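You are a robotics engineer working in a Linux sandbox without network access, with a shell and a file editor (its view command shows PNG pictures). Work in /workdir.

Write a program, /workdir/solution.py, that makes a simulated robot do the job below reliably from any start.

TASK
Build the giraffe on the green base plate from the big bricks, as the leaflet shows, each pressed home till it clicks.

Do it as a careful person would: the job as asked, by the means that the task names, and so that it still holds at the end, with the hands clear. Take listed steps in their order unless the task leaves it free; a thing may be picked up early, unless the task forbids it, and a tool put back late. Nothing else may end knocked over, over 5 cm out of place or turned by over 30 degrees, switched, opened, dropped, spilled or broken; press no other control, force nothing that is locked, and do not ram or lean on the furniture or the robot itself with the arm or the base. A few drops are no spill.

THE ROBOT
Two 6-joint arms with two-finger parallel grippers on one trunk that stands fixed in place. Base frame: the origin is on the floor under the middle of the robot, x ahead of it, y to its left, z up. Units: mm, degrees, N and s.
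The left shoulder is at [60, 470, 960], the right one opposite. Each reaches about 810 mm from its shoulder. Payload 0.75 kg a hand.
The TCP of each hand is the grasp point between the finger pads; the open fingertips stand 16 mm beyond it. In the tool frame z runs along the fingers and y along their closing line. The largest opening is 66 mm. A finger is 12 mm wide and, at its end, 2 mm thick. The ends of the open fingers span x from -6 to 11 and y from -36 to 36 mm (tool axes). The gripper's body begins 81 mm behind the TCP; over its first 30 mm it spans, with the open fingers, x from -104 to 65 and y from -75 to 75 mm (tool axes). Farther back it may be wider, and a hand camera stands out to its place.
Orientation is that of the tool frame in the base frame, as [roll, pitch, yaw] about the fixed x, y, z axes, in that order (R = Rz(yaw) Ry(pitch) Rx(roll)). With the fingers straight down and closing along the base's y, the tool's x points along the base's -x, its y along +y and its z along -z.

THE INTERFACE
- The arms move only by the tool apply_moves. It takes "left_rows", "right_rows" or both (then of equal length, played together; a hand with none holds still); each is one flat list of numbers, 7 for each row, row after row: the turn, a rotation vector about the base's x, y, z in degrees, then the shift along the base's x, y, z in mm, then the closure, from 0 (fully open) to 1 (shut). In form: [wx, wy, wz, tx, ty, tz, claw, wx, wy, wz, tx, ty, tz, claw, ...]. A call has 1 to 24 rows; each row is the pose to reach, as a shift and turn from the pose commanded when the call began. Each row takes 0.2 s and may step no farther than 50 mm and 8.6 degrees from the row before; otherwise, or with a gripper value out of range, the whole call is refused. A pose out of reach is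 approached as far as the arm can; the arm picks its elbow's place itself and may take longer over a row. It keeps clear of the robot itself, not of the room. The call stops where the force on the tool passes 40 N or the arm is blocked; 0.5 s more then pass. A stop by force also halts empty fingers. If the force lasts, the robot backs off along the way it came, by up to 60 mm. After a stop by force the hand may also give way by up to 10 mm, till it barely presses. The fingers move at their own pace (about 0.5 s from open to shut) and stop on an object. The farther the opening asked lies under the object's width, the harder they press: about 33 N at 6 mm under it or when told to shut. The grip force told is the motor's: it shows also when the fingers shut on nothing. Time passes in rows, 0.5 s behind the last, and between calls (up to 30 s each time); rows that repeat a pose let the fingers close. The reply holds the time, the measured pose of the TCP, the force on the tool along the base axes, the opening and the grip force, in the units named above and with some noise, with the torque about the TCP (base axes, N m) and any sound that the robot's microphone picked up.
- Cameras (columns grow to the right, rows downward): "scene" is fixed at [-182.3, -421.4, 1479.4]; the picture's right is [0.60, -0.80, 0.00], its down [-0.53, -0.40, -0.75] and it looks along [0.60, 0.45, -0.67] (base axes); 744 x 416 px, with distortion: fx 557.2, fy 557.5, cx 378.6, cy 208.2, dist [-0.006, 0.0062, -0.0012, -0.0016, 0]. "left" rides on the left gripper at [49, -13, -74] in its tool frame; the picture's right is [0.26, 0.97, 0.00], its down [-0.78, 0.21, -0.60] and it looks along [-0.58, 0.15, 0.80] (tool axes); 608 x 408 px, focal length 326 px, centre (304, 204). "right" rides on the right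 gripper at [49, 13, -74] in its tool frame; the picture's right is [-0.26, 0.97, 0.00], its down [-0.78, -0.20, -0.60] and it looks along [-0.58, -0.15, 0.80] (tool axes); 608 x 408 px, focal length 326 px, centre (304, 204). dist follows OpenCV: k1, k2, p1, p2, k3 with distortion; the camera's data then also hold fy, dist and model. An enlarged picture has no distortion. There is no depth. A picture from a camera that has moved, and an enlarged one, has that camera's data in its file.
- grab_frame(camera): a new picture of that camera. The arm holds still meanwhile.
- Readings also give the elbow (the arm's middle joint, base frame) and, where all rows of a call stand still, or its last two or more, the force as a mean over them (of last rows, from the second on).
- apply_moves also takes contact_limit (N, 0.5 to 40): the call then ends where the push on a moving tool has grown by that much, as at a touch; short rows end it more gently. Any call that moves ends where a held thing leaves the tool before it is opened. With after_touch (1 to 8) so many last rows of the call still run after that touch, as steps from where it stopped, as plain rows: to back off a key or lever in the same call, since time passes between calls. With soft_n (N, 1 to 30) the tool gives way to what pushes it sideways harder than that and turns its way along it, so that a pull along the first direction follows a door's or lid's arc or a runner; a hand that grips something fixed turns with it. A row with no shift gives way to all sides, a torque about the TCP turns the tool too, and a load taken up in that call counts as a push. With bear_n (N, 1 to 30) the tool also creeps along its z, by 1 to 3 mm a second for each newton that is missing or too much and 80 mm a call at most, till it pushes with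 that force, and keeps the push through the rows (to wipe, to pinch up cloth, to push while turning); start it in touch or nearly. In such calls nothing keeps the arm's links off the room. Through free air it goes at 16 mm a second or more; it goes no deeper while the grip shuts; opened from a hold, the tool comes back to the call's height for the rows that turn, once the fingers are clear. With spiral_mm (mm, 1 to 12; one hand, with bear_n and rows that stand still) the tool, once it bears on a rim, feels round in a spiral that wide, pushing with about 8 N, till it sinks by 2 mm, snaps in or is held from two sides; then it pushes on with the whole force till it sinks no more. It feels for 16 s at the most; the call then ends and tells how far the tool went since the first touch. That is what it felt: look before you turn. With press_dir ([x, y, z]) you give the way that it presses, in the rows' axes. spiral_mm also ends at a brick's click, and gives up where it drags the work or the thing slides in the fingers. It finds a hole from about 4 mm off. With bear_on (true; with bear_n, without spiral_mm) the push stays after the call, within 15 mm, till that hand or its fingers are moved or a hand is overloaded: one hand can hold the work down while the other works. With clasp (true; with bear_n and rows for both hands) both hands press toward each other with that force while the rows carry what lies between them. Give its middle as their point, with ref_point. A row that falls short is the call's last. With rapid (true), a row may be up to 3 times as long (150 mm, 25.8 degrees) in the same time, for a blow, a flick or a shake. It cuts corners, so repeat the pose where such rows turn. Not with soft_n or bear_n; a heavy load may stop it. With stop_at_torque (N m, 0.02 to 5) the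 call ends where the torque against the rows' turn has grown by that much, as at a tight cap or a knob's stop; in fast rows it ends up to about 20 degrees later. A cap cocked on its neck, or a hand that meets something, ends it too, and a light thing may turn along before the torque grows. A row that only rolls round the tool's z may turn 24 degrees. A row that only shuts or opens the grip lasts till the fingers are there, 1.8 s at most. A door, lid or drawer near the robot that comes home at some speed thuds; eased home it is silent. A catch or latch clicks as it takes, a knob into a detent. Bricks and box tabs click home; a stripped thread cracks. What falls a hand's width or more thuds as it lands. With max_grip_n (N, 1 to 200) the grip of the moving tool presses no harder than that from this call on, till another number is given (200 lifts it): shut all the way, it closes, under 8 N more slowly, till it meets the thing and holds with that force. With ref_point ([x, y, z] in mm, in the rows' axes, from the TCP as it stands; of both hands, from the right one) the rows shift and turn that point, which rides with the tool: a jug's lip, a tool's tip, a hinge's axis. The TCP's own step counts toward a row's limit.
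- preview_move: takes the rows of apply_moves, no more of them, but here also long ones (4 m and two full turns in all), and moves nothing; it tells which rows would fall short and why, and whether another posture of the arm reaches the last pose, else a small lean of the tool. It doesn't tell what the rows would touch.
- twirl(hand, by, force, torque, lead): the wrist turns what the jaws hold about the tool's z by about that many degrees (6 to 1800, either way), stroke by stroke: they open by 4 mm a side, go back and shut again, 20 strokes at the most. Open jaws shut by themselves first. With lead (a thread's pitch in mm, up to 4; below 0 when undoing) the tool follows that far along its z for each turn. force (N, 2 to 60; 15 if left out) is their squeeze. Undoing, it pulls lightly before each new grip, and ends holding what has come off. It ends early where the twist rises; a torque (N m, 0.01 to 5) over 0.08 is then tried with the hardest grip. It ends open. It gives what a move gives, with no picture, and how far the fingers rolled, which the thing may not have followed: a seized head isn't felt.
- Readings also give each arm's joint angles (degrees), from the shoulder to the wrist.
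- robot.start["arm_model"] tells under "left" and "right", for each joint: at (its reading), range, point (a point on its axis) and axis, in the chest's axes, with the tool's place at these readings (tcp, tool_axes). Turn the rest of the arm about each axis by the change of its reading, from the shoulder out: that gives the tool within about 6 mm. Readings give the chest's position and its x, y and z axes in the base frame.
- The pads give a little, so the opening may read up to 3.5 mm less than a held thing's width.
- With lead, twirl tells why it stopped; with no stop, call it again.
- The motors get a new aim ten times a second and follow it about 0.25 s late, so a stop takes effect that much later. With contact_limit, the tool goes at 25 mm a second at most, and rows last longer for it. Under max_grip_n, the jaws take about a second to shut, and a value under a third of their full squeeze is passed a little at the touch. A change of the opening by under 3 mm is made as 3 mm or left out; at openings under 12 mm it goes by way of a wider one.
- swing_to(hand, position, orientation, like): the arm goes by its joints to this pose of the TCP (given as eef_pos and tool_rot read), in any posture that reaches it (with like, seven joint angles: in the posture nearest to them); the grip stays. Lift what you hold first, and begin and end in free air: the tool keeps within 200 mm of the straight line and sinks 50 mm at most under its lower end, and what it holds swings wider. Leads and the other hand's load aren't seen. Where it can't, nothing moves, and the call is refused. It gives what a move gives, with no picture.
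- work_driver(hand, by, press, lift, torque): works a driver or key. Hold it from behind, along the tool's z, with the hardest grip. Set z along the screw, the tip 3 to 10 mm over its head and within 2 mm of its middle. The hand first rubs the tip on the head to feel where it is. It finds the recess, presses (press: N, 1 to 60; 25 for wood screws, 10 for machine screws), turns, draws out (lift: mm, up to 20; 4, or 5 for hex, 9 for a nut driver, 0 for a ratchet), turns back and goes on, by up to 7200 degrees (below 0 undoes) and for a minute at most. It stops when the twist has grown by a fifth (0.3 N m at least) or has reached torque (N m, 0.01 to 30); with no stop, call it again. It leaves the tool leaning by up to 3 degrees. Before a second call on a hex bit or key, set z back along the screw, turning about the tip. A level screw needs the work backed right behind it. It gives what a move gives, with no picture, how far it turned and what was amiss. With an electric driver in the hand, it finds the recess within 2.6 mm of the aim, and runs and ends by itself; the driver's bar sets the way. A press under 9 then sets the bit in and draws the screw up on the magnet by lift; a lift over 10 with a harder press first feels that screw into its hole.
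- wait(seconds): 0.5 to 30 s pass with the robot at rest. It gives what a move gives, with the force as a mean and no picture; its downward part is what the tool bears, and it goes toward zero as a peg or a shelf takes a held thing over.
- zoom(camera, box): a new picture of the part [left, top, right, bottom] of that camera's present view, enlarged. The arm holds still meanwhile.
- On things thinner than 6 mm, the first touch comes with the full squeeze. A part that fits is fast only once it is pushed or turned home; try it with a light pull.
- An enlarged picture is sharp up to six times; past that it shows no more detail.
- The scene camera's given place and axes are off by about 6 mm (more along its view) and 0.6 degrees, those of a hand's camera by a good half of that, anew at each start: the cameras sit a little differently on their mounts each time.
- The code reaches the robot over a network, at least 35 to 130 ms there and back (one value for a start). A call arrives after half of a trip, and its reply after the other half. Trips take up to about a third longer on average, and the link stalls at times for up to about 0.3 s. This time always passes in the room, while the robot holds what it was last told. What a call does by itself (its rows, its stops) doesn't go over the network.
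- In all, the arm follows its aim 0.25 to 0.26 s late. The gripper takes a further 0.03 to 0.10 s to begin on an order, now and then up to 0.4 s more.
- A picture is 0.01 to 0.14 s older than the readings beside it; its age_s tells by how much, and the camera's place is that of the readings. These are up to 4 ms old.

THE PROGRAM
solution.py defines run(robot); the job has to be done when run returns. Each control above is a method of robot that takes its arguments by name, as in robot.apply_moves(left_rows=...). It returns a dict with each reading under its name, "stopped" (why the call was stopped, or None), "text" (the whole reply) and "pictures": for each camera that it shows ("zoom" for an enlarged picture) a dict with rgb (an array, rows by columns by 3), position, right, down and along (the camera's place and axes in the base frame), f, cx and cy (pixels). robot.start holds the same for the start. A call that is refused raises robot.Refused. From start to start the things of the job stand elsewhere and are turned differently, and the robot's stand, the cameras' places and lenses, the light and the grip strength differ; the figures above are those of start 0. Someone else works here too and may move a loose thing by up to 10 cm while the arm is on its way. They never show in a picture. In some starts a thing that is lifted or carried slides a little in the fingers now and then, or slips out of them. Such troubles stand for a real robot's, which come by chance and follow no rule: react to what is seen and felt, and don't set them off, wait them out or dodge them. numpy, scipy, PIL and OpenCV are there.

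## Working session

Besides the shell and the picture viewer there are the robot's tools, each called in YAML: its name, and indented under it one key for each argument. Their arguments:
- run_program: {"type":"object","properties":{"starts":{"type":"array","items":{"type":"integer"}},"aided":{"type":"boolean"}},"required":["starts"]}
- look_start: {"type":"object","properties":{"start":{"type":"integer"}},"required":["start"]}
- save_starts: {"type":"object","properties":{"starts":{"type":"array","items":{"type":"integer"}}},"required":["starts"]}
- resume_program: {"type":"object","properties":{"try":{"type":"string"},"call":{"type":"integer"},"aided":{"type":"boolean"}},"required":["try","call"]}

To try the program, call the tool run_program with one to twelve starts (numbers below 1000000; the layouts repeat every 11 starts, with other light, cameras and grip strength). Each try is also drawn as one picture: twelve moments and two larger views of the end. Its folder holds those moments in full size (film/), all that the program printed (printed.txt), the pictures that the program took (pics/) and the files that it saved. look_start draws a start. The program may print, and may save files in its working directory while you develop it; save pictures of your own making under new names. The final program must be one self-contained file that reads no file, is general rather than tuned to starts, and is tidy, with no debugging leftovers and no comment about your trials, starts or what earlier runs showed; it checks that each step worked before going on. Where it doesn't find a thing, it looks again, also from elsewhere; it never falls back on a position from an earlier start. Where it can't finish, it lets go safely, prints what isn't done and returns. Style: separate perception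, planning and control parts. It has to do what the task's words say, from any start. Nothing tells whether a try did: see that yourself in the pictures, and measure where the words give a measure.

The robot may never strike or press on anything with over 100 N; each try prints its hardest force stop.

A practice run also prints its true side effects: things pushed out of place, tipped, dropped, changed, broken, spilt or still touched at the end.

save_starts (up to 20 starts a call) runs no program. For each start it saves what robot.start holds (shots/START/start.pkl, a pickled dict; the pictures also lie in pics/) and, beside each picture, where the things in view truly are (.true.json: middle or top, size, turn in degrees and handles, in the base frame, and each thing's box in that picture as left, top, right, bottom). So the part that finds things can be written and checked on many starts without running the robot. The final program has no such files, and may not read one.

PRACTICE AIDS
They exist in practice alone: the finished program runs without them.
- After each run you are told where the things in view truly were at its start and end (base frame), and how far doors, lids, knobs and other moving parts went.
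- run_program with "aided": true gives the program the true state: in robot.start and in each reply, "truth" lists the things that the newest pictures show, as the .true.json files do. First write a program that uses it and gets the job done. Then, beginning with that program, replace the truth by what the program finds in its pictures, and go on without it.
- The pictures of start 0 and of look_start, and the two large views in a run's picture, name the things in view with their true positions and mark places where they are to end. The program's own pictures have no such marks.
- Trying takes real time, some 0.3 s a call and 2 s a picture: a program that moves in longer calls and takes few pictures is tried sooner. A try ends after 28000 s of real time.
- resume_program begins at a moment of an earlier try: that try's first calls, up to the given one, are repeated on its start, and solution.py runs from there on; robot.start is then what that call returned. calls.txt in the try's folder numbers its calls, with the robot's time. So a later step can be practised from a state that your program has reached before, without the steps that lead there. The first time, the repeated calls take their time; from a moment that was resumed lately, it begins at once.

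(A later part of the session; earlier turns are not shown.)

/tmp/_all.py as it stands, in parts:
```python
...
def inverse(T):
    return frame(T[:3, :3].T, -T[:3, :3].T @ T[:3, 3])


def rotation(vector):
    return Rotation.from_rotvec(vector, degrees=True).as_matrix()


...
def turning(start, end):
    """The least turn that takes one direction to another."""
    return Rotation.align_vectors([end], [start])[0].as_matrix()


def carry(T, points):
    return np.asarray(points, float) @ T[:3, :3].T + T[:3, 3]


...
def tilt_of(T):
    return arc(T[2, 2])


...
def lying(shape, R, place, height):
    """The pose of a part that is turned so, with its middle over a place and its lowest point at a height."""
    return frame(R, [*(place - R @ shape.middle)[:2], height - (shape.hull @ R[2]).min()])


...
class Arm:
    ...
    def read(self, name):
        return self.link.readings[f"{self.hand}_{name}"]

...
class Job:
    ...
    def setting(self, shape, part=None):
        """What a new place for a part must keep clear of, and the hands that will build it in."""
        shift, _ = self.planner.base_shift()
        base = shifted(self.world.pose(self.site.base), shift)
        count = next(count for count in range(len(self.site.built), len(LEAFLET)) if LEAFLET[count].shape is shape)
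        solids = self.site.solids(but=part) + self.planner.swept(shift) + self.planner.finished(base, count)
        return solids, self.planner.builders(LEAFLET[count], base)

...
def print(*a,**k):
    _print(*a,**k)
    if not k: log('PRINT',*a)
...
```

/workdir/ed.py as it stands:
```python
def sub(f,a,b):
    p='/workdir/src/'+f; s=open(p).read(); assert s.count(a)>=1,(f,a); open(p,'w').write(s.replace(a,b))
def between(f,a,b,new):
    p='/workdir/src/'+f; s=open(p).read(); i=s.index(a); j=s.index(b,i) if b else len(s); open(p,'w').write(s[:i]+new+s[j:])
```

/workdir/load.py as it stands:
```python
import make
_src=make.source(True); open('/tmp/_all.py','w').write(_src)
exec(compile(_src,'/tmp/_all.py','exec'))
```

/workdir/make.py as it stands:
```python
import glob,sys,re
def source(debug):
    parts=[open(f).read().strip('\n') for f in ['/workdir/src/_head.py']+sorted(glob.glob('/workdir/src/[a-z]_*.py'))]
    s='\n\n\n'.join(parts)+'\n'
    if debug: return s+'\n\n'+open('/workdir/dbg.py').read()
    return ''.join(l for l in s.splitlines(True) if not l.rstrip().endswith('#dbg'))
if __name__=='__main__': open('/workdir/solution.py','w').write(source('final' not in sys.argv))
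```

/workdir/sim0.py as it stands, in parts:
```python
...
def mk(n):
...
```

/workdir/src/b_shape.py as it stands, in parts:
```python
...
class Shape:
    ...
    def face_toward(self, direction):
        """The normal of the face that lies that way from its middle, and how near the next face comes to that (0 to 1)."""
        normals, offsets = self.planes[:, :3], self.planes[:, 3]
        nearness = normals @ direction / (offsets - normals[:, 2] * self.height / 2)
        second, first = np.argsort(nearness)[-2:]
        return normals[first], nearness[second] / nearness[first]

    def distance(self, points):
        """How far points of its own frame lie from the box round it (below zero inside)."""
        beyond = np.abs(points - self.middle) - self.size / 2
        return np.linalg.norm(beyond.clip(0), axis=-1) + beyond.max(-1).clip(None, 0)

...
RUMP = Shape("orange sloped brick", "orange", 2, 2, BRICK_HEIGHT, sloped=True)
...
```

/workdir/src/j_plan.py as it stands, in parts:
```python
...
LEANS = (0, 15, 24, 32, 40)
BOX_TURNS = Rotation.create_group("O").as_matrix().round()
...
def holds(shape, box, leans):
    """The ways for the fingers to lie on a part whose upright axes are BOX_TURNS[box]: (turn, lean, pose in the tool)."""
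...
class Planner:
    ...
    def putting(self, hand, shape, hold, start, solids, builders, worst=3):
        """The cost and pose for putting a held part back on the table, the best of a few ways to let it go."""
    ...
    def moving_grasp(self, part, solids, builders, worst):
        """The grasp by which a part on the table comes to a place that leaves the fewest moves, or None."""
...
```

```bash
cd /workdir && cat src/m_work.py
```

```text
# ---------------------------------------------------------------- control: the hands' skills

HANDS = ("left", "right")
SURVEY_HEIGHT = 280.0
CAUGHT_HEIGHT = 3.85
CATCH_RADIUS = 0.8
LANDINGS = 24
EMPTY_GAP = 5.0


class Hands:
    """Looking, picking, setting down, raking and pressing, each checked by what is seen, felt and heard."""

    def __init__(self, robot):
        self.link, start = Link(robot), robot.start
        mounts = {hand: inverse(tool_pose(start, hand)) @ View(start["pictures"][hand]).told for hand in HANDS}
        self.world = Map({hand: Chain(start, hand) for hand in HANDS}, mounts)
        self.site = Site(self.world)
        self.scout, self.planner = Scout(self.site), Planner(self.site)
        self.arms = {hand: Arm(self.link, hand, self.world) for hand in HANDS}
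        self.eyes = {hand: Eye(self.arms[hand], self.world) for hand in HANDS}
        self.busy = None

    def rest_pose(self, hand):
        x, y, _ = self.world.chains[hand].shoulder
        return level(x + 270, 0.85 * y, self.world.table + SURVEY_HEIGHT + 40) @ pointing_down(0)

    def wake(self):
        """Open both hands and bring them to their rest poses, rising early on the way."""
        for hand, arm in self.arms.items():
            arm.grip(OPENING)
            with contextlib.suppress(Mishap):
                arm.anchor()
            rest = self.rest_pose(hand)
            arm.go(nudge(arm.pose, difference(rest, arm.pose) * [0.3, 0.3, 1, 0.3, 0.3, 0.3]), rest)
        self.busy = None

    def move(self, hand, T):
        arm = self.arms[hand]
        way = self.planner.route(hand, arm.pose, T, arm.gap)
        if way is None:
            raise Mishap("no way was found")
        arm.follow([q for q in way for _ in range(1 + (q is not way[-1]))])

    def park(self):
        if self.busy:
            self.move(self.busy, self.rest_pose(self.busy))
            self.busy = None

    def travel(self, hand, T):
        """Bring a hand to a pose, with the other one out of the way."""
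        if self.busy != hand:
            self.park()
        self.busy = hand
        self.move(hand, T)

    def look_at(self, hand, place, height=SURVEY_HEIGHT, swing=0.0):
        T = self.planner.viewpoint(hand, place, height, swing)
        if T is not None:
            self.travel(hand, T)
        return T is not None

    def calibrate(self, hand, places):
        """Find the camera's place on the hand from the fingers against the changing ground."""
        views = [self.eyes[hand].shot().view for place, swing in zip(places, itertools.cycle((25, -25)))
                 if self.look_at(hand, place, swing=swing)]
        if views:
            self.world.mounts[hand] = find_mount(views, self.world.mounts[hand], self.arms[hand].gap)
        log("mount", hand, len(views), self.world.mounts[hand][:3, 3])  #dbg

    def check_load(self, shot=None):
        """See how the part lies in the fingers; returns its pose in the camera's frame, or None if it lies oddly."""
        load = self.site.load
        if self.arms[load.hand].gap < EMPTY_GAP:
            raise Mishap(f"the {load.shape.name} has slipped out")
        points = carry(inverse(self.world.mount(load.hand)) @ load.hold, load.shape.hull)
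        return self.scout.in_hand(shot or self.eyes[load.hand].shot(points), load)

    def approach(self, part, grasp):
        """Bring the open hand over a part and look at it; returns the pose for taking it, or None if that will not do."""
        arm, world, gap = self.arms[grasp.hand], self.world, open_gap(part.shape, grasp.hold)
        arm.claw, T = 1 - gap / OPENING, world.pose(part) @ inverse(grasp.hold)
        for _ in range(3):
            self.travel(grasp.hand, backed(T, HOVER + 8))
            world.loosen(part, [1.5, 1.5, 2.0])
            if part not in self.scout.sweep(self.eyes[grasp.hand], world.pose(part)[:3, 3]):
                self.site.forget(part)
                return None
            T = world.pose(part) @ inverse(grasp.hold)
            if norm(difference(backed(T, HOVER + 8), arm.pose)) < 9:
                break
        return None if self.planner.risk(grasp.hand, T, gap, self.site.solids(but=part), 0.5) is None else T

    def pick(self, part, grasp):
        """Take a part and lift it; a grasp that does not work out is thought less of from then on."""
        arm, world, gap = self.arms[grasp.hand], self.world, open_gap(part.shape, grasp.hold)
        self.planner.failures[grasp.key] += 1
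        log("PICK", part.shape.name, grasp.hand, world.pose(part)[:2, 3], "cost", round(grasp.cost), "lean", grasp.key[-1], "FALLEN" * (part.fallen is not None))  #dbg
        T = self.approach(part, grasp)
        if T is None:
            return
        arm.go(backed(T, 26))
        arm.go(T, pace=10)
        for _ in range(4):
            miss = difference(arm.pose, T)
            if abs(miss[2]) < (0.7 if part.shape is CAP else 1.5) and norm(miss[:2]) < 2.0:
                break
            arm.go(T)
        log("  grasp miss", miss)  #dbg
        self.site.forget(part)
        if norm(miss[:3]) > 5:
            raise Mishap("the fingers met something")
        arm.grip(0)
        log("  gap", arm.gap, arm.read("grasp_force"))  #dbg
        if not -7 < arm.gap - (gap - FINGER_PLAY) < 2:
            arm.grip(gap)
            raise Mishap(f"the {part.shape.name} was missed")
        hold = inverse(arm.pose) @ world.pose(part)
        hold[1, 3] -= carry(hold, part.shape.middle)[1]
        self.site.load = Load(grasp.hand, part.shape, hold, world.pose(part))
        arm.go(raised(arm.pose, HOVER), pace=20)
        self.check_load()
        self.planner.failures[grasp.key] -= self.site.load.measured

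    def release(self):
        arm = self.arms[self.site.load.hand]
        arm.ease()
        arm.grip(arm.gap + 1 + FINGER_PLAY)
        self.site.load = None
        arm.go(backed(arm.pose, 12), backed(arm.pose, 30), raised(backed(arm.pose, 30), HOVER - 30), pace=15)

    def set_down(self, pose):
        """Let the held part go at a pose; unless it surely stands there, it is left to be looked for."""
        load = self.site.load
        arm = self.arms[load.hand]
        log("SET DOWN", load.shape.name, pose[:3, 3] - [0, 0, self.world.table], round(tilt_of(pose)), "lean", round(180 - tilt_of(pose @ inverse(load.hold))))  #dbg
        self.travel(load.hand, raised(pose @ inverse(load.hold), HOVER))
        self.check_load()
        T = pose @ inverse(load.hold)
        arm.go(raised(T, 8), pace=20)
        arm.go(raised(T, -1), pace=5, free=False)
        part, self.site.last_loss = Part(load.shape), pose[:3, 3]
        self.world.put(part, arm.pose @ load.hold, [3.0, 3.0, 5.0])
        log("  down miss", difference(arm.pose, T))  #dbg
        self.release()
        if load.measured and tilt_of(pose) < 3 and pose[2, 3] < self.world.table + 6:
            self.site.add(part)

    def rake(self, part, rake):
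        """Draw a part over the table with the shut fingertips on its top."""
        arm = self.arms[rake.hand]
        log("RAKE", part.shape.name, rake.hand, rake.touch[:3, 3], rake.shift, "lean", round(180 - tilt_of(rake.touch)))  #dbg
        arm.claw = 1.0
        self.travel(rake.hand, raised(rake.touch, 30))
        arm.go(raised(rake.touch, 8), pace=15)
        pressed = raised(rake.touch, -3)
        arm.go(pressed, pace=5, free=False)
        log("  rake at", difference(arm.pose, rake.touch), arm.read("ft_force"))  #dbg
        before = arm.pose
        arm.go(shifted(pressed, rake.shift), pace=5, free=False)
        log("  raked", difference(arm.pose, before), arm.read("ft_force"))  #dbg
        pose = shifted(self.world.pose(part), (arm.pose - before)[:3, 3] * [1, 1, 0])
        self.world.put(part, pose, [8.0, 8.0, 20.0])
        part.fallen = None if part.fallen is None else pose
        arm.ease()
        arm.go(raised(arm.pose, 35), pace=15)
        arm.grip(OPENING)

    def find_base(self, shot, others=()):
        pose = self.scout.base_behind(shot, others)
        if pose is None:
            self.site.forget(self.site.base)
            raise Mishap("the base plate is not where it was")
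        return pose

    def sight(self, step, turn):
        """Look at the held part over its place; returns the place's pose and how far the part is off it."""
        shot = self.eyes[self.site.load.hand].shot()
        pose = self.check_load(shot)
        if pose is None:
            raise Mishap(f"the {step.shape.name} lies oddly in the fingers")
        place = self.find_base(shot, [(step.shape, pose)]) @ step.slot @ level(0, 0, 0, turn)
        off = difference(inverse(place) @ pose, np.eye(4))
        log("  off", off)  #dbg
        return shot.camera @ place, off

    def land(self, arm, place):
        """Lower the held part to just over the studs, bring it true by the wrist, and let it down on them."""
        hold = self.site.load.hold
        point, T = hold[:3, 3], place @ inverse(hold)

        def miss():
            return difference(arm.pose @ hold, raised(place, STUD_HEIGHT))

        if miss()[2] < 5:
            arm.go(raised(T, 12))
        arm.go(raised(T, STUD_HEIGHT + 2.0), pace=4)
        slides, asked = 0, math.inf
        for _ in range(10):
            off, sink = miss(), arm.point_jacobian(point)[:3, 1]
            landing = off[:3] - sink * max(off[2], 0) / sink[2]
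            log("   at", off, "landing", landing[:2])  #dbg
            if off[2] > 12:
                raise Mishap("something lies on the part's place")
            slides += off[2] < 0.15 or off[2] > asked
            if slides > 2 or off[2] < CAUGHT_HEIGHT - STUD_HEIGHT:
                break
            if off[2] > 1.5 and norm(landing[:2]) < 1.2:
                asked = off[2] - 0.2
                arm.follow([arm.joints + (0.8 - off[2]) / sink[2] * np.eye(6)[1]], free=not slides)
            elif norm(landing[:2]) < 0.4 and abs(off[5]) < 0.6:
                break
            else:
                asked = math.inf
                arm.trim(point, -0.8 * landing, -0.8 * off[5], free=off[2] > 0.3 and not slides)
        aim = arm.aimed_joints
        aim[1] = max(aim[1], (arm.joints + arm.middle + DEAD_BAND)[1]) + 0.45
        arm.play([aim] * 2)
        log("   landed", miss(), arm.read("ft_force"))  #dbg

    def push(self, arm, point, forces, clicks):
        """Press down harder and harder till there have been more clicks than a count, and once more."""
        aim, height = arm.aimed_joints, carry(arm.pose, point)[2]
        for force in forces:
            clicked = self.link.clicks > clicks
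            arm.play([aim + arm.push_aims(point, force)] * 2)
            log("   push", force, carry(arm.pose, point), arm.read("ft_force"), self.link.clicks)  #dbg
            if clicked or carry(arm.pose, point)[2] < height - 9 or norm(arm.read("ft_force")) > 33:
                break

    def seat(self, step, turn):
        """Set the held part on its studs, trying round about until they catch, and press it down.
        It is left there once it has clicked, or else when it seems caught but does not go home in the fingers."""
        load, clicks, pushes = self.site.load, self.link.clicks, 0
        arm = self.arms[load.hand]
        log("SEAT", step.shape.name, load.hand, turn)  #dbg
        place = self.world.pose(self.site.base) @ step.slot @ level(0, 0, 0, turn)
        self.travel(load.hand, raised(place @ inverse(load.hold), 26))
        place, off = self.sight(step, turn)
        for attempt in range(LANDINGS):
            if tilt_of(place @ inverse(load.hold)) < 166:
                break
            stray = 0.25 * math.sqrt(excess(attempt, 4))
            self.land(arm, shifted(place, stray * towards(137.5 * attempt)))
            place, off = self.sight(step, turn)
            if off[2] > CAUGHT_HEIGHT - 0.3 and norm(off[:2]) < CATCH_RADIUS + 0.2 + stray:
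                self.push(arm, load.hold[:3, 3], (6,), clicks)
                place, off = self.sight(step, turn)
            if self.link.clicks > clicks or off[2] < CAUGHT_HEIGHT + 0.1 and norm(off[:2]) < CATCH_RADIUS + stray:
                log("  CAUGHT after", attempt + 1)  #dbg
                self.push(arm, load.hold[:3, 3], (5, 10, 15, 20, 24, 28), clicks)
                if self.link.clicks > clicks:
                    return
                arm.ease()
                pushes += 1
                place, off = self.sight(step, turn)
                if off[2] < 1.5 or pushes > 1 and off[2] < CAUGHT_HEIGHT - 0.3 and norm(off[:2]) < CATCH_RADIUS:
                    return
        raise Mishap(f"the {step.shape.name} would not catch on its studs")

    def inspect(self, hand, T):
        """Look at the part put on last from over a pose; how far it stands over its place, infinite if it is not there."""
        for height in (HOVER, HOVER + 30):
            if self.busy != hand or norm(difference(raised(T, height), self.arms[hand].pose)) > 15:
                self.travel(hand, raised(T, height))
            shot = self.eyes[hand].shot()
            rise = self.scout.last_built(shot, self.find_base(shot))
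            if rise < math.inf:
                break
        return rise

    def thumb(self, hand, T, step):
        """Press a part home from above with the shut fingertips, the tool turned as at a pose;
        returns how far from its due height the top was felt."""
        arm, clicks, felt = self.arms[hand], self.link.clicks, 0.0
        tip = np.array([PAD_MIDDLE, 0, TIP_DEPTH])
        arm.grip(0)
        for spot in step.spots:
            touch = frame(T[:3, :3], carry(self.world.pose(self.site.base) @ step.slot, spot)) @ level(*-tip)
            arm.go(raised(touch, 16))
            arm.go(raised(touch, 7), pace=4)
            arm.go(raised(touch, 1), pace=3, free=False)
            log("  THUMB", difference(arm.pose, touch))  #dbg
            self.push(arm, tip, (8, 16, 22, 27) + (31,) * (self.link.clicks == clicks), self.link.clicks)
            log("  TIP", difference(arm.pose, touch))  #dbg
            felt = max(felt, abs(arm.pose[2, 3] - touch[2, 3]))
            arm.ease()
            arm.go(raised(touch, 16))
        arm.go(raised(T, HOVER))
        arm.grip(OPENING)
        return felt

    def recover(self):
        """After a mishap: get the working hand into free air, and note if it has lost its part."""
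        if not self.busy:
            return
        arm, site = self.arms[self.busy], self.site
        with contextlib.suppress(Mishap):
            arm.go(raised(arm.pose, 30 * (arm.pose[2, 3] < self.world.table + TALLEST_THING)), pace=15, free=False)
        if site.load and arm.gap < EMPTY_GAP:
            site.load, site.last_loss = None, arm.pose[:3, 3]
        with contextlib.suppress(Mishap):
            arm.anchor()
        with contextlib.suppress(Mishap):
            arm.grip(0 if site.load else OPENING)
```

```bash
cd /workdir && cat src/n_job.py && cat sim0.py
```

```text
# ---------------------------------------------------------------- the job

MOST_ACTIONS = 30
MOST_DETOURS = 6
SEATED_RISE = 2.6


class Unfinished(Exception):
    """The job cannot be carried on."""


class Job:
    """Works through the leaflet; each action is chosen anew from what is known of the table."""

    def __init__(self, robot):
        self.hands = Hands(robot)
        self.site, self.world, self.planner = self.hands.site, self.hands.world, self.hands.planner
        self.unfound = collections.Counter()
        self.done = self.clicks = self.detours = 0

    def lookouts(self, hand, side=0.35):
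        """Places on the table ahead of an arm, part way out to its shoulder's side."""
        x, y, _ = self.world.chains[hand].shoulder
        return [np.array([x + ahead, side * y, 0]) for ahead in (270, 370, 470, 560)]

    def survey(self):
        self.hands.wake()
        for hand in HANDS:
            self.hands.calibrate(hand, self.lookouts(hand)[::-1])
            for place in self.lookouts(hand):
                if self.hands.look_at(hand, place):
                    self.hands.scout.sweep(self.hands.eyes[hand])
        self.site.last_loss = None
        self.search(SHAPES, fully=True)
        self.site.note_ground()
        if self.site.base in self.site.parts and self.world.pose(self.site.base)[0, 0] < 0:
            self.world.mean[self.world.slots[self.site.base][2]] += 180
        log("table", self.world.table, [(h, self.world.offsets(h)) for h in HANDS], +self.site.missing())  #dbg

    def search(self, shapes, fully=False):
        """Look from more and more places until a part of each shape is known (or, fully, all of them)."""
        site, views = self.site, []
        if site.last_loss is not None:
            for x, y, height, swing in ((0, 0, 200, 0), (-80, 0, 200, 0), (80, 0, 200, 0), (0, 120, 240, 0), (0, -120, 240, 0),
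                                        (0, 0, 200, 70), (0, 0, 200, -70)):
                place = site.last_loss + [x, y, 0]
                views += [(min(HANDS, key=lambda hand: norm(place - self.world.chains[hand].shoulder)), place, height, swing)]
        for side, swing in ((0.05, 0), (0.35, 30), (0.7, 0), (0.35, -30), (0.1, 60)):
            views += [(hand, place, SURVEY_HEIGHT, swing) for hand in HANDS for place in self.lookouts(hand, side)]
        for hand, place, height, swing in views:
            missing, known = site.missing(), {part.shape for part in site.parts}
            if all(missing[shape] <= 0 or not fully and shape in known for shape in shapes):
                break
            hand = site.load.hand if site.load else hand
            log("SEARCH", [s.name for s in shapes if missing[s] > 0], hand, place)  #dbg
            if any(self.hands.look_at(hand, place, lift, swing) for lift in (height, SURVEY_HEIGHT)):
                self.hands.scout.sweep(self.hands.eyes[hand])

    def setting(self, shape, part=None):
        """What a new place for a part must keep clear of, and the hands that will build it in."""
        shift, _ = self.planner.base_shift()
        base = shifted(self.world.pose(self.site.base), shift)
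        count = next(count for count in range(len(self.site.built), len(LEAFLET)) if LEAFLET[count].shape is shape)
        solids = self.site.solids(but=part) + self.planner.swept(shift) + self.planner.finished(base, count)
        return solids, self.planner.builders(LEAFLET[count], base)

    def shift_part(self, part, worst=2):
        """Take up a part for which there is a place with at most that many moves to go, or else rake it nearer;
        False if neither can be done."""
        grasp = self.planner.moving_grasp(part, *self.setting(part.shape, part), worst)
        if grasp:
            self.hands.pick(part, grasp)
        return grasp is not None or self.draw(part)

    def draw(self, part, shift=None):
        rake = self.planner.rake(part, shift)
        if rake and self.observe(rake.hand, part):
            self.hands.rake(part, self.planner.rake(part, shift) or rake)
            self.observe(rake.hand, part)
        return rake is not None

    def observe(self, hand, part):
        """Look at a part from near by; True if it is still about where it was."""
        place = self.world.pose(part)[:3, 3]
        for height, swing in ((130, 0), (190, 0), (130, 40), (SURVEY_HEIGHT, 0)):
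            if self.hands.look_at(hand, place, height, swing) and part in self.hands.scout.sweep(self.hands.eyes[hand], place):
                return norm(self.world.pose(part)[:3, 3] - place) < 12
            if part not in self.site.parts:
                return False
        self.site.forget(part)
        return False

    def free(self, part, worst):
        """Move a part on, or else one of the parts next to it."""
        place = self.world.pose(part)[:3, 3]
        gaps = {other: norm(self.world.pose(other)[:3, 3] - place) - other.shape.radius for other in self.site.loose}
        neighbours = [other for other in sorted(gaps, key=gaps.get) if other is not part and gaps[other] < 90]
        if not self.shift_part(part, worst) and not any(self.shift_part(other) for other in neighbours):
            raise Unfinished(f"the {part.shape.name} is out of reach")

    def prepare(self, chosen):
        """Do the first thing that has to come before the next step: right a fallen part, bring the base plate within reach,
        or move a part that would be shut in. False if there is nothing to do."""
        site, planner = self.site, self.planner
        if any(part.fallen is not None and self.shift_part(part) for part in site.loose):
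            return True
        shift, in_way = planner.base_shift()
        if shift.any():
            if not any(self.shift_part(part) for part in in_way) and not self.draw(site.base, shift):
                raise Unfinished("the base plate is out of reach")
            return True
        moved = self.detours < MOST_DETOURS and any(
            part is not chosen and planner.gets_shut_in(part) and self.shift_part(part) for part in site.loose)
        self.detours += moved
        return moved

    def fetch(self, step):
        """With empty hands: take up the handiest part for this step, unless something has to be done first."""
        site, planner = self.site, self.planner
        builders = planner.builders(step, self.world.pose(site.base))
        needs = {part: planner.moves_needed(part.shape, self.world.pose(part), site.solids(but=part), builders)
                 if part.fallen is None else (4, 0.0) for part in site.loose if part.shape is step.shape}
        chosen = min(needs, key=needs.get)
        if self.prepare(chosen):
            return
        if not builders:
            raise Unfinished("the base plate is out of reach")
        if needs[chosen][0]:
            self.free(chosen, needs[chosen][0] - 1)
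        else:
            grasps = planner.direct_grasps(step.shape, self.world.pose(chosen), site.solids(but=chosen), builders)
            self.hands.pick(chosen, min(grasps, key=lambda grasp: grasp.cost))

    def deliver(self, step):
        """With a part in hand: build it in if that is due and can be done, or else put it down at a better place."""
        load, planner = self.site.load, self.planner
        due = load.shape is step.shape and load.measured and load.tries < 2 and not planner.base_shift()[0].any()
        seating = planner.seating(load.hand, step, load.hold, self.world.pose(self.site.base)) if due else None
        if not seating:
            self.put_down()
            return
        self.clicks = self.hands.link.clicks
        try:
            self.hands.seat(step, seating.turn)
        except Mishap:
            if self.hands.link.clicks == self.clicks:
                load.tries += 1
                planner.failures[seating.key] += 1
                raise
        self.site.set_built(len(self.site.built) + 1)
        self.hands.release()

    def put_down(self):
        load = self.site.load
        here = self.hands.arms[load.hand].pose[:3, 3]
        pose = self.planner.putting(load.hand, load.shape, load.hold, here, *self.setting(load.shape))[1]
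        pose = load.origin if pose is None else pose
        self.planner.tried_places.append(pose[:3, 3])
        self.hands.set_down(pose)

    def settle(self, step):
        """See that a part that was put on has clicked and sits flat; press it again if not, and at last take it for loose."""
        hand, felt = self.hands.busy or HANDS[0], math.inf
        stance = self.planner.stance(step, hand, self.hands.arms[hand].pose)
        if stance is None:
            raise Unfinished("the base plate is out of reach")
        for presses in range(3):
            seen, clicked = self.hands.inspect(*stance), self.hands.link.clicks > self.clicks
            if clicked and min(seen, felt) < SEATED_RISE or presses == 2 and max(seen, felt) < 0.7 * SEATED_RISE:
                log("BUILT", step.shape.name, self.hands.link.clicks - self.clicks)  #dbg
                self.done += 1
                return
            if presses == 2 or seen == math.inf and not clicked:
                break
            felt = self.hands.thumb(*stance, step)
        self.site.set_built(self.done)
        part = Part(step.shape, raised(self.world.pose(self.site.base) @ step.slot, 3))
        self.world.put(part, part.fallen)
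        self.site.add(part)
        raise Mishap(f"the {step.shape.name} has not gone home")

    def act(self, step):
        site = self.site
        action = self.deliver if site.load else self.settle if len(site.built) > self.done else self.fetch
        if action == self.fetch:
            self.search(site.missing() - self.unfound, fully=True)
            self.unfound = +site.missing()
        for shape in [BASE] + [step.shape] * (action == self.fetch):
            self.search([shape])
            if all(part.shape is not shape for part in site.parts):
                raise Unfinished(f"the {shape.name} was not found")
        if site.base in site.parts:
            site.note_ground()
            action(step)

    def attempt(self, action, *arguments):
        """Carry out an action; after a mishap, get ready for another try and return False."""
        try:
            action(*arguments)
        except Mishap as mishap:
            print(f"Step {self.done + 1}: {mishap}.")
            self.hands.recover()
            return False
        return True

    def build(self):
        if not any(self.attempt(self.survey) for _ in range(3)):
            raise Unfinished("the table could not be surveyed")
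        for number, step in enumerate(LEAFLET):
            self.detours, self.planner.tried_places = 0, []
            for _ in range(MOST_ACTIONS):
                self.attempt(self.act, step)
                if self.done > number:
                    break
            else:
                raise Unfinished(f"the {step.shape.name} could not be put on")

    def withdraw(self):
        """Put down what is still held and take the working hand away."""
        for _ in range(3):
            if (not self.site.load or self.attempt(self.put_down)) and self.attempt(self.hands.park):
                return


def run(robot):
    begin(robot)  #dbg
    job = Job(robot)
    try:
        job.build()
        print("The giraffe is built.")
    except Unfinished as reason:
        left = ", ".join(step.shape.name for step in LEAFLET[job.done:])
        print(f"Not finished: {reason}. Still to be put on: {left}.")
    finally:
        job.withdraw()
# a planner-only stand-in built from true places
import pickle,json,glob,time
exec(open('load.py').read())
def mk(n):
    S=pickle.load(open(f'/workdir/shots/{n}/start.pkl','rb'))
    class R: start=S; Refused=Exception
    job=Job(R); W=job.world; W.mean[0]=726.
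    things={}
    for f in glob.glob(f'/workdir/shots/{n}/**/*.true.json',recursive=True):
        d=json.load(open(f)); d=d['things'] if isinstance(d,dict) else d
        for t in d: things[t['name'],tuple(t['centre'])]=t
    for t in things.values():
        sh=shape_of(t['name'])
        if sh is None: continue
        p=job.site.base if sh is BASE else Part(sh)
        W.put(p,level(*t['centre'][:2],0,t['yaw']+180*sh.sloped)); job.site.add(p)
    job.site.note_ground()
    if W.pose(job.site.base)[0,0]<0: W.mean[W.slots[job.site.base][2]]+=180
    return job
```

```bash
cd /workdir && for s in 39 52 53; do echo == $s; grep -n -E "INJECT|PICK|SET DOWN|Step|Not fin|fallen|FALLEN|in hand" runs/025_start$s/out.txt | grep -n -A14 "INJECT drop orange sloped" | head -40; done
```

```text
== 39
44:395:[317] PRINT INJECT drop orange sloped brick at [442.  24. 795.] of 18 40
45-396:[319] PRINT Step 6: held thing left the tool.
46-406:[329] examine fallen orange sloped brick [470.  55. 730.] 140 1.35
47-407:[329]   entered orange sloped brick 0.4 [465.15  60.88 -81.7 ] err [2.15 4.88] -0.7 FALLEN tilt 140 z 13
48-408:[329] PICK orange sloped brick left [465.15  60.88] cost 0 lean 40 FALLEN
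49-414:[336]   in hand 0.91 [-9.87 -0.13  6.31] moved [-0.52 -0.11  0.12 -0.23  0.15 -0.09]
50-415:[336] SET DOWN orange sloped brick [450.4   62.18  16.22] 132 lean 8
51-417:[339]   in hand 0.94 [-9.96 -0.17  6.39] moved [-0.09 -0.04  0.07 -0.11  0.08  0.08]
52-426:[350] examine fallen orange sloped brick [448.  68. 730.] 140 1.35
53-427:[350]   entered orange sloped brick 0.4 [450.59  61.13 133.53] err [ 8.59 -7.87] 0.5 FALLEN tilt 140 z 14
54-428:[350] PICK orange sloped brick left [450.59  61.13] cost 1 lean 40 FALLEN
55-434:[357]   in hand 0.94 [-10.22   0.08   5.87] moved [-0.02 -0.01  0.32 -0.04  0.34  0.11]
56-435:[357] SET DOWN orange sloped brick [450.56  74.37  16.2 ] 132 lean 8
57-437:[359]   in hand 0.94 [-10.27   0.1    5.94] moved [-0.06  0.02  0.07 -0.   -0.11 -0.02]
58-444:[369] examine fallen orange sloped brick [447.  77. 730.] 140 1.35
== 52
40:558:[421] PRINT INJECT drop orange sloped brick at [466. 174. 845.] of 134 177
41-559:[423] PRINT Step 6: held thing left the tool.
42-567:[432] examine fallen orange sloped brick [553. 289. 728.] 140 1.38
43-568:[432]   entered orange sloped brick 0.3 [546.78 280.68  90.37] err [  2.78 -16.32] -0.6 FALLEN tilt 140 z 15
44-569:[432] PICK orange sloped brick left [546.78 280.68] cost 0 lean -40 FALLEN
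45-575:[440]   in hand 0.95 [16.9   0.01  5.47] moved [-0.14  0.   -0.37  0.22  0.08  0.06]
46-576:[440] SET DOWN orange sloped brick [530.74 298.33  27.38] 70 lean 72
47-578:[443]   in hand 0.91 [17.   -0.02  5.48] moved [ 0.1  -0.03  0.01 -0.34 -0.14 -0.1 ]
48-584:[454] examine fallen orange sloped brick [542. 287. 728.] 140 1.38
49-585:[454]   entered orange sloped brick 0.3 [532.96 288.73 -26.02] err [-4.04 -5.27] -1.0 FALLEN tilt 140 z 14
50-586:[454] PICK orange sloped brick left [532.96 288.73] cost 0 lean -40 FALLEN
51-592:[461]   in hand 0.96 [17.32 -0.15  4.43] moved [-0.19 -0.13 -0.11 -0.44 -0.08 -0.05]
52-593:[461] SET DOWN orange sloped brick [542.73 286.36  27.37] 70 lean 72
53-595:[464]   in hand 0.93 [17.34 -0.12  4.47] moved [ 0.01  0.04  0.04  0.15 -0.03  0.02]
54-600:[474] examine fallen orange sloped brick [560. 271. 728.] 140 1.38
== 53
36:367:[295] PRINT INJECT drop orange sloped brick at [371.  -1. 840.] of 86 146
37-368:[297] PRINT Step 6: held thing left the tool.
38-383:[309] examine fallen orange sloped brick [296. -46. 728.] 140 1.35
39-384:[309]   entered orange sloped brick 0.5 [292.7  -51.5   93.75] err [ -1.3 -10.5] -0.2 FALLEN tilt 140 z 14
40-385:[309] PICK orange sloped brick right [292.7 -51.5] cost 14 lean -40 FALLEN
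41-391:[316]   in hand 0.95 [17.62 -0.06  5.41] moved [ 0.33 -0.03 -0.22 -0.17 -0.51  0.79]
42-392:[316] SET DOWN orange sloped brick [301.06 -35.27  26.73] 70 lean 72
43-394:[318]   in hand 0.92 [17.71 -0.05  5.28] moved [ 0.09  0.01 -0.13 -0.35 -0.01 -0.1 ]
44-405:[331] examine fallen orange sloped brick [287. -22. 728.] 140 1.31
45-406:[331]   entered orange sloped brick 0.4 [287.5  -29.75 125.07] err [ 2.5  -8.75] -0.9 FALLEN tilt 140 z 15
46-407:[331] PICK orange sloped brick right [287.5  -29.75] cost 30 lean -40 FALLEN
47-413:[339]   in hand 0.94 [16.3  -0.08  5.37] moved [-0.19 -0.09 -0.13  0.29 -0.38  0.38]
48-414:[339] SET DOWN orange sloped brick [307.8   10.92  27.93] 70 lean 72
49-416:[342]   in hand 0.93 [16.35 -0.07  5.34] moved [ 0.05  0.01 -0.03 -0.31 -0.07 -0.11]
50-428:[356] examine fallen orange sloped brick [318.   7. 728.] 140 1.36
```

```bash
cd /workdir && cat src/i_scout.py
```

```text
# ---------------------------------------------------------------- perception: finding and measuring parts

class Scout:
    """Keeps the site's map true to what the hand cameras show."""

    def __init__(self, site):
        self.site, self.world, self.trial = site, site.world, Part(RUMP)

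    def look(self, eye, points=None):
        """A picture in which whatever the hand holds is blocked out."""
        shot, load = eye.shot(points), self.site.load
        if load and load.hand == shot.hand:
            held = shot.cover([(load.shape, inverse(self.world.mount(shot.hand)) @ load.hold)])
            shot.view.blocked |= grown(held, shot.view.f / 45)
        return shot

    def closer(self, eye, shot, points):
        """The same view, enlarged about some points of the base frame unless they are large enough already."""
        points = carry(inverse(shot.camera), points)
        return self.look(eye, points) if shot.view.f / points[:, 2].mean() < SHARP_SCALE else shot

    def sweep(self, eye, near=None):
        """Enter the parts in sight (or only those near a place), forget those that are gone; returns those seen."""
        shot, site, world = self.look(eye), self.site, self.world
        world.loosen(shot.hand, JOINT_DRIFT)

        def matters(place):
            return place is not None and self.is_telling(shot, place) and (near is None or norm(place[:2] - near[:2]) < 70)

        def blobs(colour, veil):
            return [blob for blob in find_blobs(shot.masks, colour, veil) if matters(self.place_of(shot, blob))]

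        seen = [part for part in site.parts if matters(world.pose(part)[:3, 3]) and self.track(eye, shot, part)]
        for part in site.parts:
            if part not in seen and self.is_gone(shot, part):
                log("gone", part.shape.name, world.pose(part)[:2, 3])  #dbg
                site.forget(part)
        explained = shot.cover(shot.in_camera([solid for part in seen for solid in site.solids_of(part)]))
        for colour in COLOURS:
            seen += [self.examine(eye, shot, blob) for blob in blobs(colour, shot.view.blocked) if explained[blob.mask].mean() < 0.5]
        for shape in +site.missing():
            alike = shot.cover(shot.in_camera([solid for solid in site.solids() if solid[0].colour == shape.colour]))
            seen += [self.examine_fallen(eye, shot, shape, blob) for blob in blobs(shape.colour, shot.view.blocked | grown(alike, 3))
                     if shape is not BASE and site.missing()[shape] > 0]
        return seen

    def place_of(self, shot, blob):
        """Where a patch lies if it shows a brick that rests on the table or on a known part; None if it is too far off."""
        line = [ground_point(shot.view, shot.camera, blob.centre, self.world.table + height) for height in (170, 0)]
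        if line[0] is None:
            return None
        line = np.linspace(*line, 60)
        room = np.min([shape.distance(carry(inverse(T), line)) for shape, T in self.site.solids()] + [line[:, 2] - line[-1, 2]], 0)
        return line[np.argmax(room <= 0)]

    def is_telling(self, shot, place):
        """Beyond the known ground only steep views count, since the leaflet's drawings look like bricks seen aslant."""
        ray = place - shot.camera[:3, 3]
        return -ray[2] > norm(ray[:2]) * (0.6 if self.site.beyond(place[None]) < 15 else 1.0)

    def free_pixels(self, shot, part):
        """Where a known part would show in a picture, and what share of it that is."""
        pose = inverse(shot.camera) @ self.world.pose(part)
        points = carry(pose, part.shape.hull)
        foot = carry(self.world.pose(part), part.shape.hull)[:, 2].min()
        higher = [(shape, T) for shape, T in self.site.solids(but=part) if carry(T, shape.corners)[:, 2].max() > foot + 4]
        free = shot.cover([(part.shape, pose)]) & ~shot.view.blocked & ~shot.cover(shot.in_camera(higher))
        return free, free.sum() / max(1.0, cv2.contourArea(silhouette(shot.view, points).astype(np.float32)))

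    def is_gone(self, shot, part):
        free, share = self.free_pixels(shot, part)
        return share > 0.5 and shot.masks["bare"][free].mean() > 0.6

    def neighbours(self, shot, place, but=None):
        return shot.in_camera([(shape, T) for shape, T in self.site.solids(but) if norm(T[:2, 3] - place[:2]) < 130])

    def track(self, eye, shot, part):
        """Measure a known part about where it was; False if it does not show there."""
        world, pose = self.world, self.world.pose(part)
        if self.free_pixels(shot, part)[1] < 0.6:
            return False
        close = self.closer(eye, shot, np.vstack([carry(T, shape.hull) for shape, T in self.site.solids_of(part)]))
        others, guess = self.neighbours(shot, pose[:3, 3], part), inverse(shot.camera) @ pose
        guess = align(close.view, part.model, guess, 0.02 * guess[2, 3] + world.table_doubt, others)
        fit = fit_model(close.view, part.model, guess, others=others)
        dump(close, [(part.model, fit.pose, others)])  #dbg
        found = fit.score > GOOD_FIT + 0.08 * (part.fallen is None) and not self.is_offset(close, part, fit.pose, others)
        if found and part.fallen is None:
            found = world.observe(shot.hand, shot.joints, part, fit, 2.5)
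        elif found:
            part.fallen = shot.camera @ fit.pose
        log("  tracked", part.shape.name, found, round(fit.score, 2), round(getattr(world, "surprise", 0), 1), world.mean[world.slots[part]], truth(part.shape, world.pose(part)))  #dbg
        if found:
            self.site.add(part)
        return found

    def outlines(self, shot, blob):
        """The shapes that a patch may show, each with its outline."""
        doubts = (30, 30, 2 + self.world.table_doubt / 2, 0, 0, 60)
        found = [(shape, outline) for shape in SHAPES if shape.colour == blob.colour for outline in
                 guess_outlines(shot.view, shot.camera, shape, blob, self.world.table, np.eye(3), doubts)[:1]]
        in_sight, overlap = (0.45, 0.35) if blob.colour == "green" and self.site.built else (0.87, 0.5)
        if not found or max(found, key=lambda entry: entry[1].overlap)[1].in_sight < in_sight:
            return []
        return [(shape, outline) for shape, outline in found if outline.overlap > overlap]

    def match(self, shot, shape, outline, others):
        """Fit a shape's model, starting from its outline; returns the fit with a merit that allows for its height."""
        site, world, camera = self.site, self.world, shot.camera
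        model, pose = site.base.model if shape is BASE else model_of(shape), outline.pose
        ray = carry(pose, (0, 0, shape.height / 2)) - camera[:3, 3]
        if shape is not BASE:
            pose = shifted(pose, ray * (world.table - pose[2, 3]) / ray[2])
        leeway = 6.0 if shape is BASE else 0.04 * norm(ray) + 1.5 * world.table_doubt
        fits = []
        for turn in (0, 90, 180, 270) if shape.sloped else (0, 180) if len(model.parts) > 1 else (0,):
            guess = pose @ level(0, 0, 0, turn)
            fit = fit_model(shot.view, model, align(shot.view, model, inverse(camera) @ guess, leeway, others), others=others)
            unturned = len(model.parts) > 1 and guess[:, 0] @ world.pose(site.base)[:, 0] > 0
            fits.append((fit.score + 0.03 * unturned, fit))
        merit, fit = max(fits, key=lambda entry: entry[0])
        if fit.score < GOOD_FIT - 0.08 * (len(model.parts) > 1):
            return -math.inf, fit
        world.put(self.trial, camera @ fit.pose)
        surprise = world.weigh(shot.hand, shot.joints, self.trial, fit)[0]
        return merit + 0.3 * outline.overlap - 0.04 * surprise ** 2, fit

    def examine(self, eye, shot, blob):
        """Find out which part a patch shows and enter it in the map; None unless one shape clearly fits best."""
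        outlines = self.outlines(shot, blob)
        if not outlines:
            return None
        close = self.closer(eye, shot, np.vstack([carry(outline.pose, shape.hull) for shape, outline in outlines]))
        place = outlines[0][1].pose[:3, 3]
        others = [(shape, T) for shape, T in self.neighbours(shot, place, self.site.base if blob.colour == "green" else None)
                  if norm((shot.camera @ T)[:2, 3] - place[:2]) > 26]
        found = sorted(((*self.match(close, shape, outline, others), shape) for shape, outline in outlines),
                       key=lambda entry: -entry[0])
        log("examine", blob.colour, place[:2].round(), [(s.name[-8:], round(f.score, 2), round(float(m), 2)) for m, f, s in found])  #dbg
        merit, fit, shape = found[0]
        part = self.site.base if shape is BASE else Part(shape)
        dump(close, [(part.model, fit.pose, others)])  #dbg
        if merit < 0.8 or len(found) > 1 and found[1][0] > merit - 0.05 or self.is_offset(close, part, fit.pose, others):
            return None
        pose = shot.camera @ fit.pose
        part = next((known for known in self.site.loose if known.shape is shape and known.fallen is None
                     and norm(self.world.pose(known)[:2, 3] - pose[:2, 3]) < 26), part)
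        return self.enter(shot, part, fit)

    def examine_fallen(self, eye, shot, shape, blob):
        """See whether a patch on the known ground shows a missing part that lies anyhow, and enter it if so."""
        site, camera, place = self.site, shot.camera, self.place_of(shot, blob)
        area = blob.area * (norm(place - camera[:3, 3]) / shot.view.f) ** 2
        if site.beyond(place[None]) > 60 or area < 0.25 * shape.size[0] * shape.size[1]:
            return None
        outlines = [outline for R in shape.attitudes() for outline in distinct(guess_outlines(
            shot.view, camera, shape, blob, place[2], R, (30, 30, 0.7, 3, 3, 60)))[:4] if outline.overlap > 0.5]
        if not outlines:
            return None
        close = self.closer(eye, shot, np.vstack([carry(outline.pose, shape.hull) for outline in outlines]))
        model, others, best = model_of(shape), self.neighbours(shot, place), (1.08, None)
        for outline in outlines:
            guess = align(close.view, model, inverse(camera) @ outline.pose, 14.0, others)
            fit = fit_model(close.view, model, guess, (3.5, 2.0, 1.2), (6.0, 6.0, 10.0, 10.0), others)
            if fit.score > GOOD_FIT + 0.05 and self.can_rest(shape, camera @ fit.pose):
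                outline = outline_at(shot.view, camera, shape, blob, camera @ fit.pose)
                best = max(best, ((fit.score + 0.5 * outline.overlap) * (outline.in_sight > 0.7), fit), key=lambda entry: entry[0])
        log("examine fallen", shape.name, place.round(), len(outlines), round(best[0], 2))  #dbg
        fit = best[1]
        if fit is None:
            return None
        dump(close, [(model, fit.pose, others)])  #dbg
        pose = camera @ fit.pose
        return self.enter(shot, Part(shape, None if tilt_of(pose) < 4 and pose[2, 3] < self.world.table + 3 else pose), fit)

    def can_rest(self, shape, pose):
        """Whether a part at a pose would lie on the table or on another part, and not inside either."""
        points, solids = carry(pose, shape.points), self.site.solids()
        height = points[:, 2].min() - self.world.table
        return (height > -6 and (height < 7 or clearance(points, solids) < 6)
                and clearance(carry(pose, [shape.middle]), solids) > 0)

    def enter(self, shot, part, fit):
        self.world.put(part, shot.camera @ fit.pose)
        if part.fallen is None:
            self.world.observe(shot.hand, shot.joints, part, fit, math.inf)
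        log("  entered", part.shape.name, round(self.world.surprise, 1), self.world.mean[self.world.slots[part]], truth(part.shape, self.world.pose(part)), "" if part.fallen is None else f"FALLEN tilt {tilt_of(part.fallen):.0f} z {part.fallen[2, 3] - self.world.table:.0f}")  #dbg
        self.site.add(part)
        return part

    def is_offset(self, shot, part, pose, others):
        """Whether a fit is off by whole rows of studs: some are missing, or green lies outside the base plate."""
        model = part.model
        trace = Trace(shot.view, model, pose, model.visible(shot.view, pose, others))
        groups, agreement = model.groups[trace.index], trace.agreement(0.2 * trace.scale)[:, 0]
        studs = [agreement[groups == group].mean() for group in np.unique(groups[model.on_ring[trace.index]])
                 if (groups == group).sum() >= 26]
        own = shot.cover([(part.shape, pose)])
        stray = (shot.masks["green"] & grown(own, 12 * trace.scale) & ~grown(own, 2 * trace.scale)).sum()
        log("  offset?", len(studs), np.sort(studs)[:3], round(stray / (PITCH * trace.scale) ** 2, 2))  #dbg
        return (np.sum(np.array(studs) < 0.18) > 1 + len(studs) / 20
                or part.shape is BASE and stray > 0.5 * (PITCH * trace.scale) ** 2)

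    def in_hand(self, shot, load):
        """Measure how a part lies in the fingers; returns its pose in the camera's frame, or None."""
        mount = self.world.mount(load.hand)
        best = fit_model(shot.view, model_of(load.shape), inverse(mount) @ load.hold, (3.0, 1.5), (3.0, 3.0, 3.0, 3.0))
        for x, z, turn in itertools.product((0, -6, 6), (0, 6), (0, -10, 10)):
            if best.score > GOOD_FIT + 0.12:
                break
            guess = nudge(load.hold, np.array([x, 0, z, 0, turn, 0]))
            fit = fit_model(shot.view, model_of(load.shape), inverse(mount) @ guess, (4.0, 2.0), (5.0, 5.0, 6.0, 6.0))
            best = max(best, fit, key=lambda fit: fit.score)
        unmoved = load.measured and best.score > GOOD_FIT - 0.22 and norm(difference(mount @ best.pose, load.hold)) < 2
        load.measured = unmoved or best.score > GOOD_FIT - 0.07
        if not load.measured:
            dump(shot, [], "hand")  #dbg
            return None
        log(f"  in hand {best.score:.2f}", (mount @ best.pose)[:3, 3], "moved", difference(mount @ best.pose, load.hold))  #dbg
        load.hold = mount @ best.pose
        return best.pose

    def base_behind(self, shot, others=()):
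        """Measure the base plate from near by, about where it was; others may hide some of it."""
        base, world = self.site.base, self.world
        guess = align(shot.view, base.model, inverse(shot.camera) @ world.pose(base), 0.0, others)
        level_fit, free_fit = (fit_model(shot.view, base.model, guess, doubt=(5.0, 5.0, tilt, 3.0), others=others)
                               for tilt in (0.1, 3.0))
        fit = free_fit if free_fit.score > level_fit.score + 0.02 else level_fit
        dump(shot, [(model_of(s), T, ()) for s, T in others] + [(base.model, fit.pose, others)])  #dbg
        if fit.score < GOOD_FIT - 0.1 or self.is_offset(shot, base, fit.pose, others):
            log("  base fit", fit.score)  #dbg
            return None
        world.loosen(base, [2.0, 2.0, 1.5])
        world.loosen(shot.hand, JOINT_DRIFT)
        world.observe(shot.hand, shot.joints, base, fit, 6.0)
        log(f"  base {fit.score:.2f} s {world.surprise:.1f}", world.mean[world.slots[base]])  #dbg
        return fit.pose

    def last_built(self, shot, base):
        """How far the highest corner of the part put on last stands over its place; infinite if it is not there."""
        step, earlier = self.site.built[-1], self.site.base.model.parts[:-1]
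        fit = fit_model(shot.view, model_of(step.shape), base @ step.slot, (3.0, 1.5), (3.0, 3.0, 3.0, 3.0),
                        [(shape, base @ T) for shape, T in earlier if T[2, 3] == step.slot[2, 3]])
        if fit.score < GOOD_FIT - 0.12:
            return math.inf
        under = fit_model(shot.view, Model(earlier), base, (1.2,), others=[(step.shape, fit.pose)])
        place = (under.pose if under.score > GOOD_FIT else base) @ step.slot
        miss = carry(inverse(place) @ fit.pose, step.shape.corners) - step.shape.corners
        log(f"  inspect {fit.score:.2f}", miss.mean(0), round(miss[:, 2].max(), 2))  #dbg
        return miss[:, 2].max() if norm(miss.mean(0)[:2]) < 2.0 else math.inf
```

```bash
cd /workdir && cp -r src /tmp/src_bak_026 && cat ed.py && grep -n "face_toward\|BOX_TURNS\|def lying" -r src && grep -n -A8 "def lying" src/*.py
```

```text
def sub(f,a,b):
    p='/workdir/src/'+f; s=open(p).read(); assert s.count(a)>=1,(f,a); open(p,'w').write(s.replace(a,b))
def between(f,a,b,new):
    p='/workdir/src/'+f; s=open(p).read(); i=s.index(a); j=s.index(b,i) if b else len(s); open(p,'w').write(s[:i]+new+s[j:])
src/j_plan.py:8:BOX_TURNS = Rotation.create_group("O").as_matrix().round()
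src/j_plan.py:48:    """The ways for the fingers to lie on a part whose upright axes are BOX_TURNS[box]: (turn, lean, pose in the tool)."""
src/j_plan.py:49:    R, found = BOX_TURNS[box], []
src/j_plan.py:72:        rest, (face, doubt) = lying(shape, turning(up, (0, 0, 1)), np.zeros(3), 0.0), shape.face_toward(-up)
src/j_plan.py:126:        box = int(np.argmax(BOX_TURNS[:, :, 2] @ pose[2, :3] + 0.001 * BOX_TURNS.trace(axis1=1, axis2=2)))
src/d_find.py:98:def lying(shape, R, place, height):
src/b_shape.py:77:    def face_toward(self, direction):
src/d_find.py:98:def lying(shape, R, place, height):
src/d_find.py-99-    """The pose of a part that is turned so, with its middle over a place and its lowest point at a height."""
src/d_find.py-100-    return frame(R, [*(place - R @ shape.middle)[:2], height - (shape.hull @ R[2]).min()])
src/d_find.py-101-
src/d_find.py-102-
src/d_find.py-103-def guess_outlines(view, camera, shape, blob, table, attitude, doubts):
src/d_find.py-104-    """The outlines that a part may have in a blob if it lies on the table in an attitude, best first."""
src/d_find.py-105-    middle = ground_point(view, camera, blob.centre, table + shape.height / 2)
src/d_find.py-106-    if middle is None:
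```

```bash
cd /workdir && cat > /tmp/e.py <<'E'
import sys; sys.path.insert(0,'/workdir')
from ed import *
between('b_shape.py','    def face_toward','    def distance','''    def comes_to_rest(self, down):
        """The normal of the face on which it ends when let fall with a direction of its own pointing down, and how near it
        comes to ending on another (0 to 1). A sloped brick topples from its top and from its toe onto its slope."""
        normals, offsets = self.planes[:, :3], self.planes[:, 3]
        nearness = normals @ down / (offsets - normals[:, 2] * self.height / 2)
        ends = normals[[0, 1, 2, 3, 5, 5, 5]] if self.sloped else normals
        face = ends[nearness.argmax()]
        return face, nearness[ends @ face < 0.99].max() / nearness.max()

''')
sub('j_plan.py','shape.face_toward(-up)','shape.comes_to_rest(-up)')
sub('j_plan.py','BOX_TURNS = Rotation.create_group("O").as_matrix().round()','BOX_TURNS = rotation([(0, 0, 0), (90, 0, 0), (-90, 0, 0), (0, 90, 0), (0, -90, 0), (180, 0, 0)]).round()')
sub('j_plan.py','''        box = int(np.argmax(BOX_TURNS[:, :, 2] @ pose[2, :3] + 0.001 * BOX_TURNS.trace(axis1=1, axis2=2)))
        for turn, lean, hold in holds(shape, box, (0,) if upright else LEANS if tilt_of(pose) < 5 else range(-40, 41, 10)):
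''','''        leans = (0,) if upright else LEANS if tilt_of(pose) < 5 else range(-40, 41, 10)
        boxes = np.nonzero(BOX_TURNS[:, :, 2] @ pose[2, :3] > 0.55)[0]
        for turn, lean, hold in itertools.chain(*(holds(shape, box, leans) for box in boxes)):
''')
E
python /tmp/e.py && python make.py && cat load.py && cat > t47.py <<'E'
exec(open('sim0.py').read())
import sys
rng=np.random.default_rng(1)
for n in (0,3,6,9):
    job=mk(n); W=job.world; site=job.site; P=job.planner
    part=[p for p in site.loose if p.shape is RUMP][0]
    p0=W.pose(part)[:3,3].copy()
    for name,down in (('slope',(-0.66,0,0.75)),('back',(1,0,0)),('side',(0,1,0))):
      for yaw in (0,70,150,250):
        pose=lying(RUMP,rotation([0,0,yaw])@turning(down,(0,0,-1)),p0,W.table)
        seq=[]; t=time.time()
        for k in range(5):
            part.fallen=pose; W.put(part,pose)
            g=P.moving_grasp(part,*job.setting(RUMP,part),2)
            if g is None: seq.append('none'); break
            T=pose@inverse(g.hold)
            c,put=P.putting(g.hand,RUMP,g.hold,pose[:3,3],*job.setting(RUMP,part))
            face,d=RUMP.comes_to_rest(-put[2,:3])
            seq.append(f"{g.hand[0]} lean {180-tilt_of(T):.0f} -> lean {180-tilt_of(put@inverse(g.hold)):.0f} tilt {tilt_of(put):.0f} drop {carry(put,RUMP.hull)[:,2].min()-W.table:.0f} face {face.round(1)} d {d:.2f}")
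            if face[2]<-.9: break
            pose=lying(RUMP,turning(put[:3,:3]@face,(0,0,-1))@put[:3,:3],carry(put,RUMP.middle),W.table)
        print(n,name,yaw,round(time.time()-t),seq)
E
python t47.py 2>&1 | grep -v route
```

```text
import make
_src=make.source(True); open('/tmp/_all.py','w').write(_src)
exec(compile(_src,'/tmp/_all.py','exec'))
Still running in the background as job /tmp/bash_jobs.1000/39a5bb4fed74 (pid 7451).
```

```bash
cat /tmp/bash_jobs.1000/39a5bb4fed74/stdout; cat /tmp/bash_jobs.1000/39a5bb4fed74/stderr; ps aux | grep t47
```

```text
import make
_src=make.source(True); open('/tmp/_all.py','w').write(_src)
exec(compile(_src,'/tmp/_all.py','exec'))
agent     7480  0.0  0.0   4320  2664 ?        S    20:10   0:00 grep t47
```

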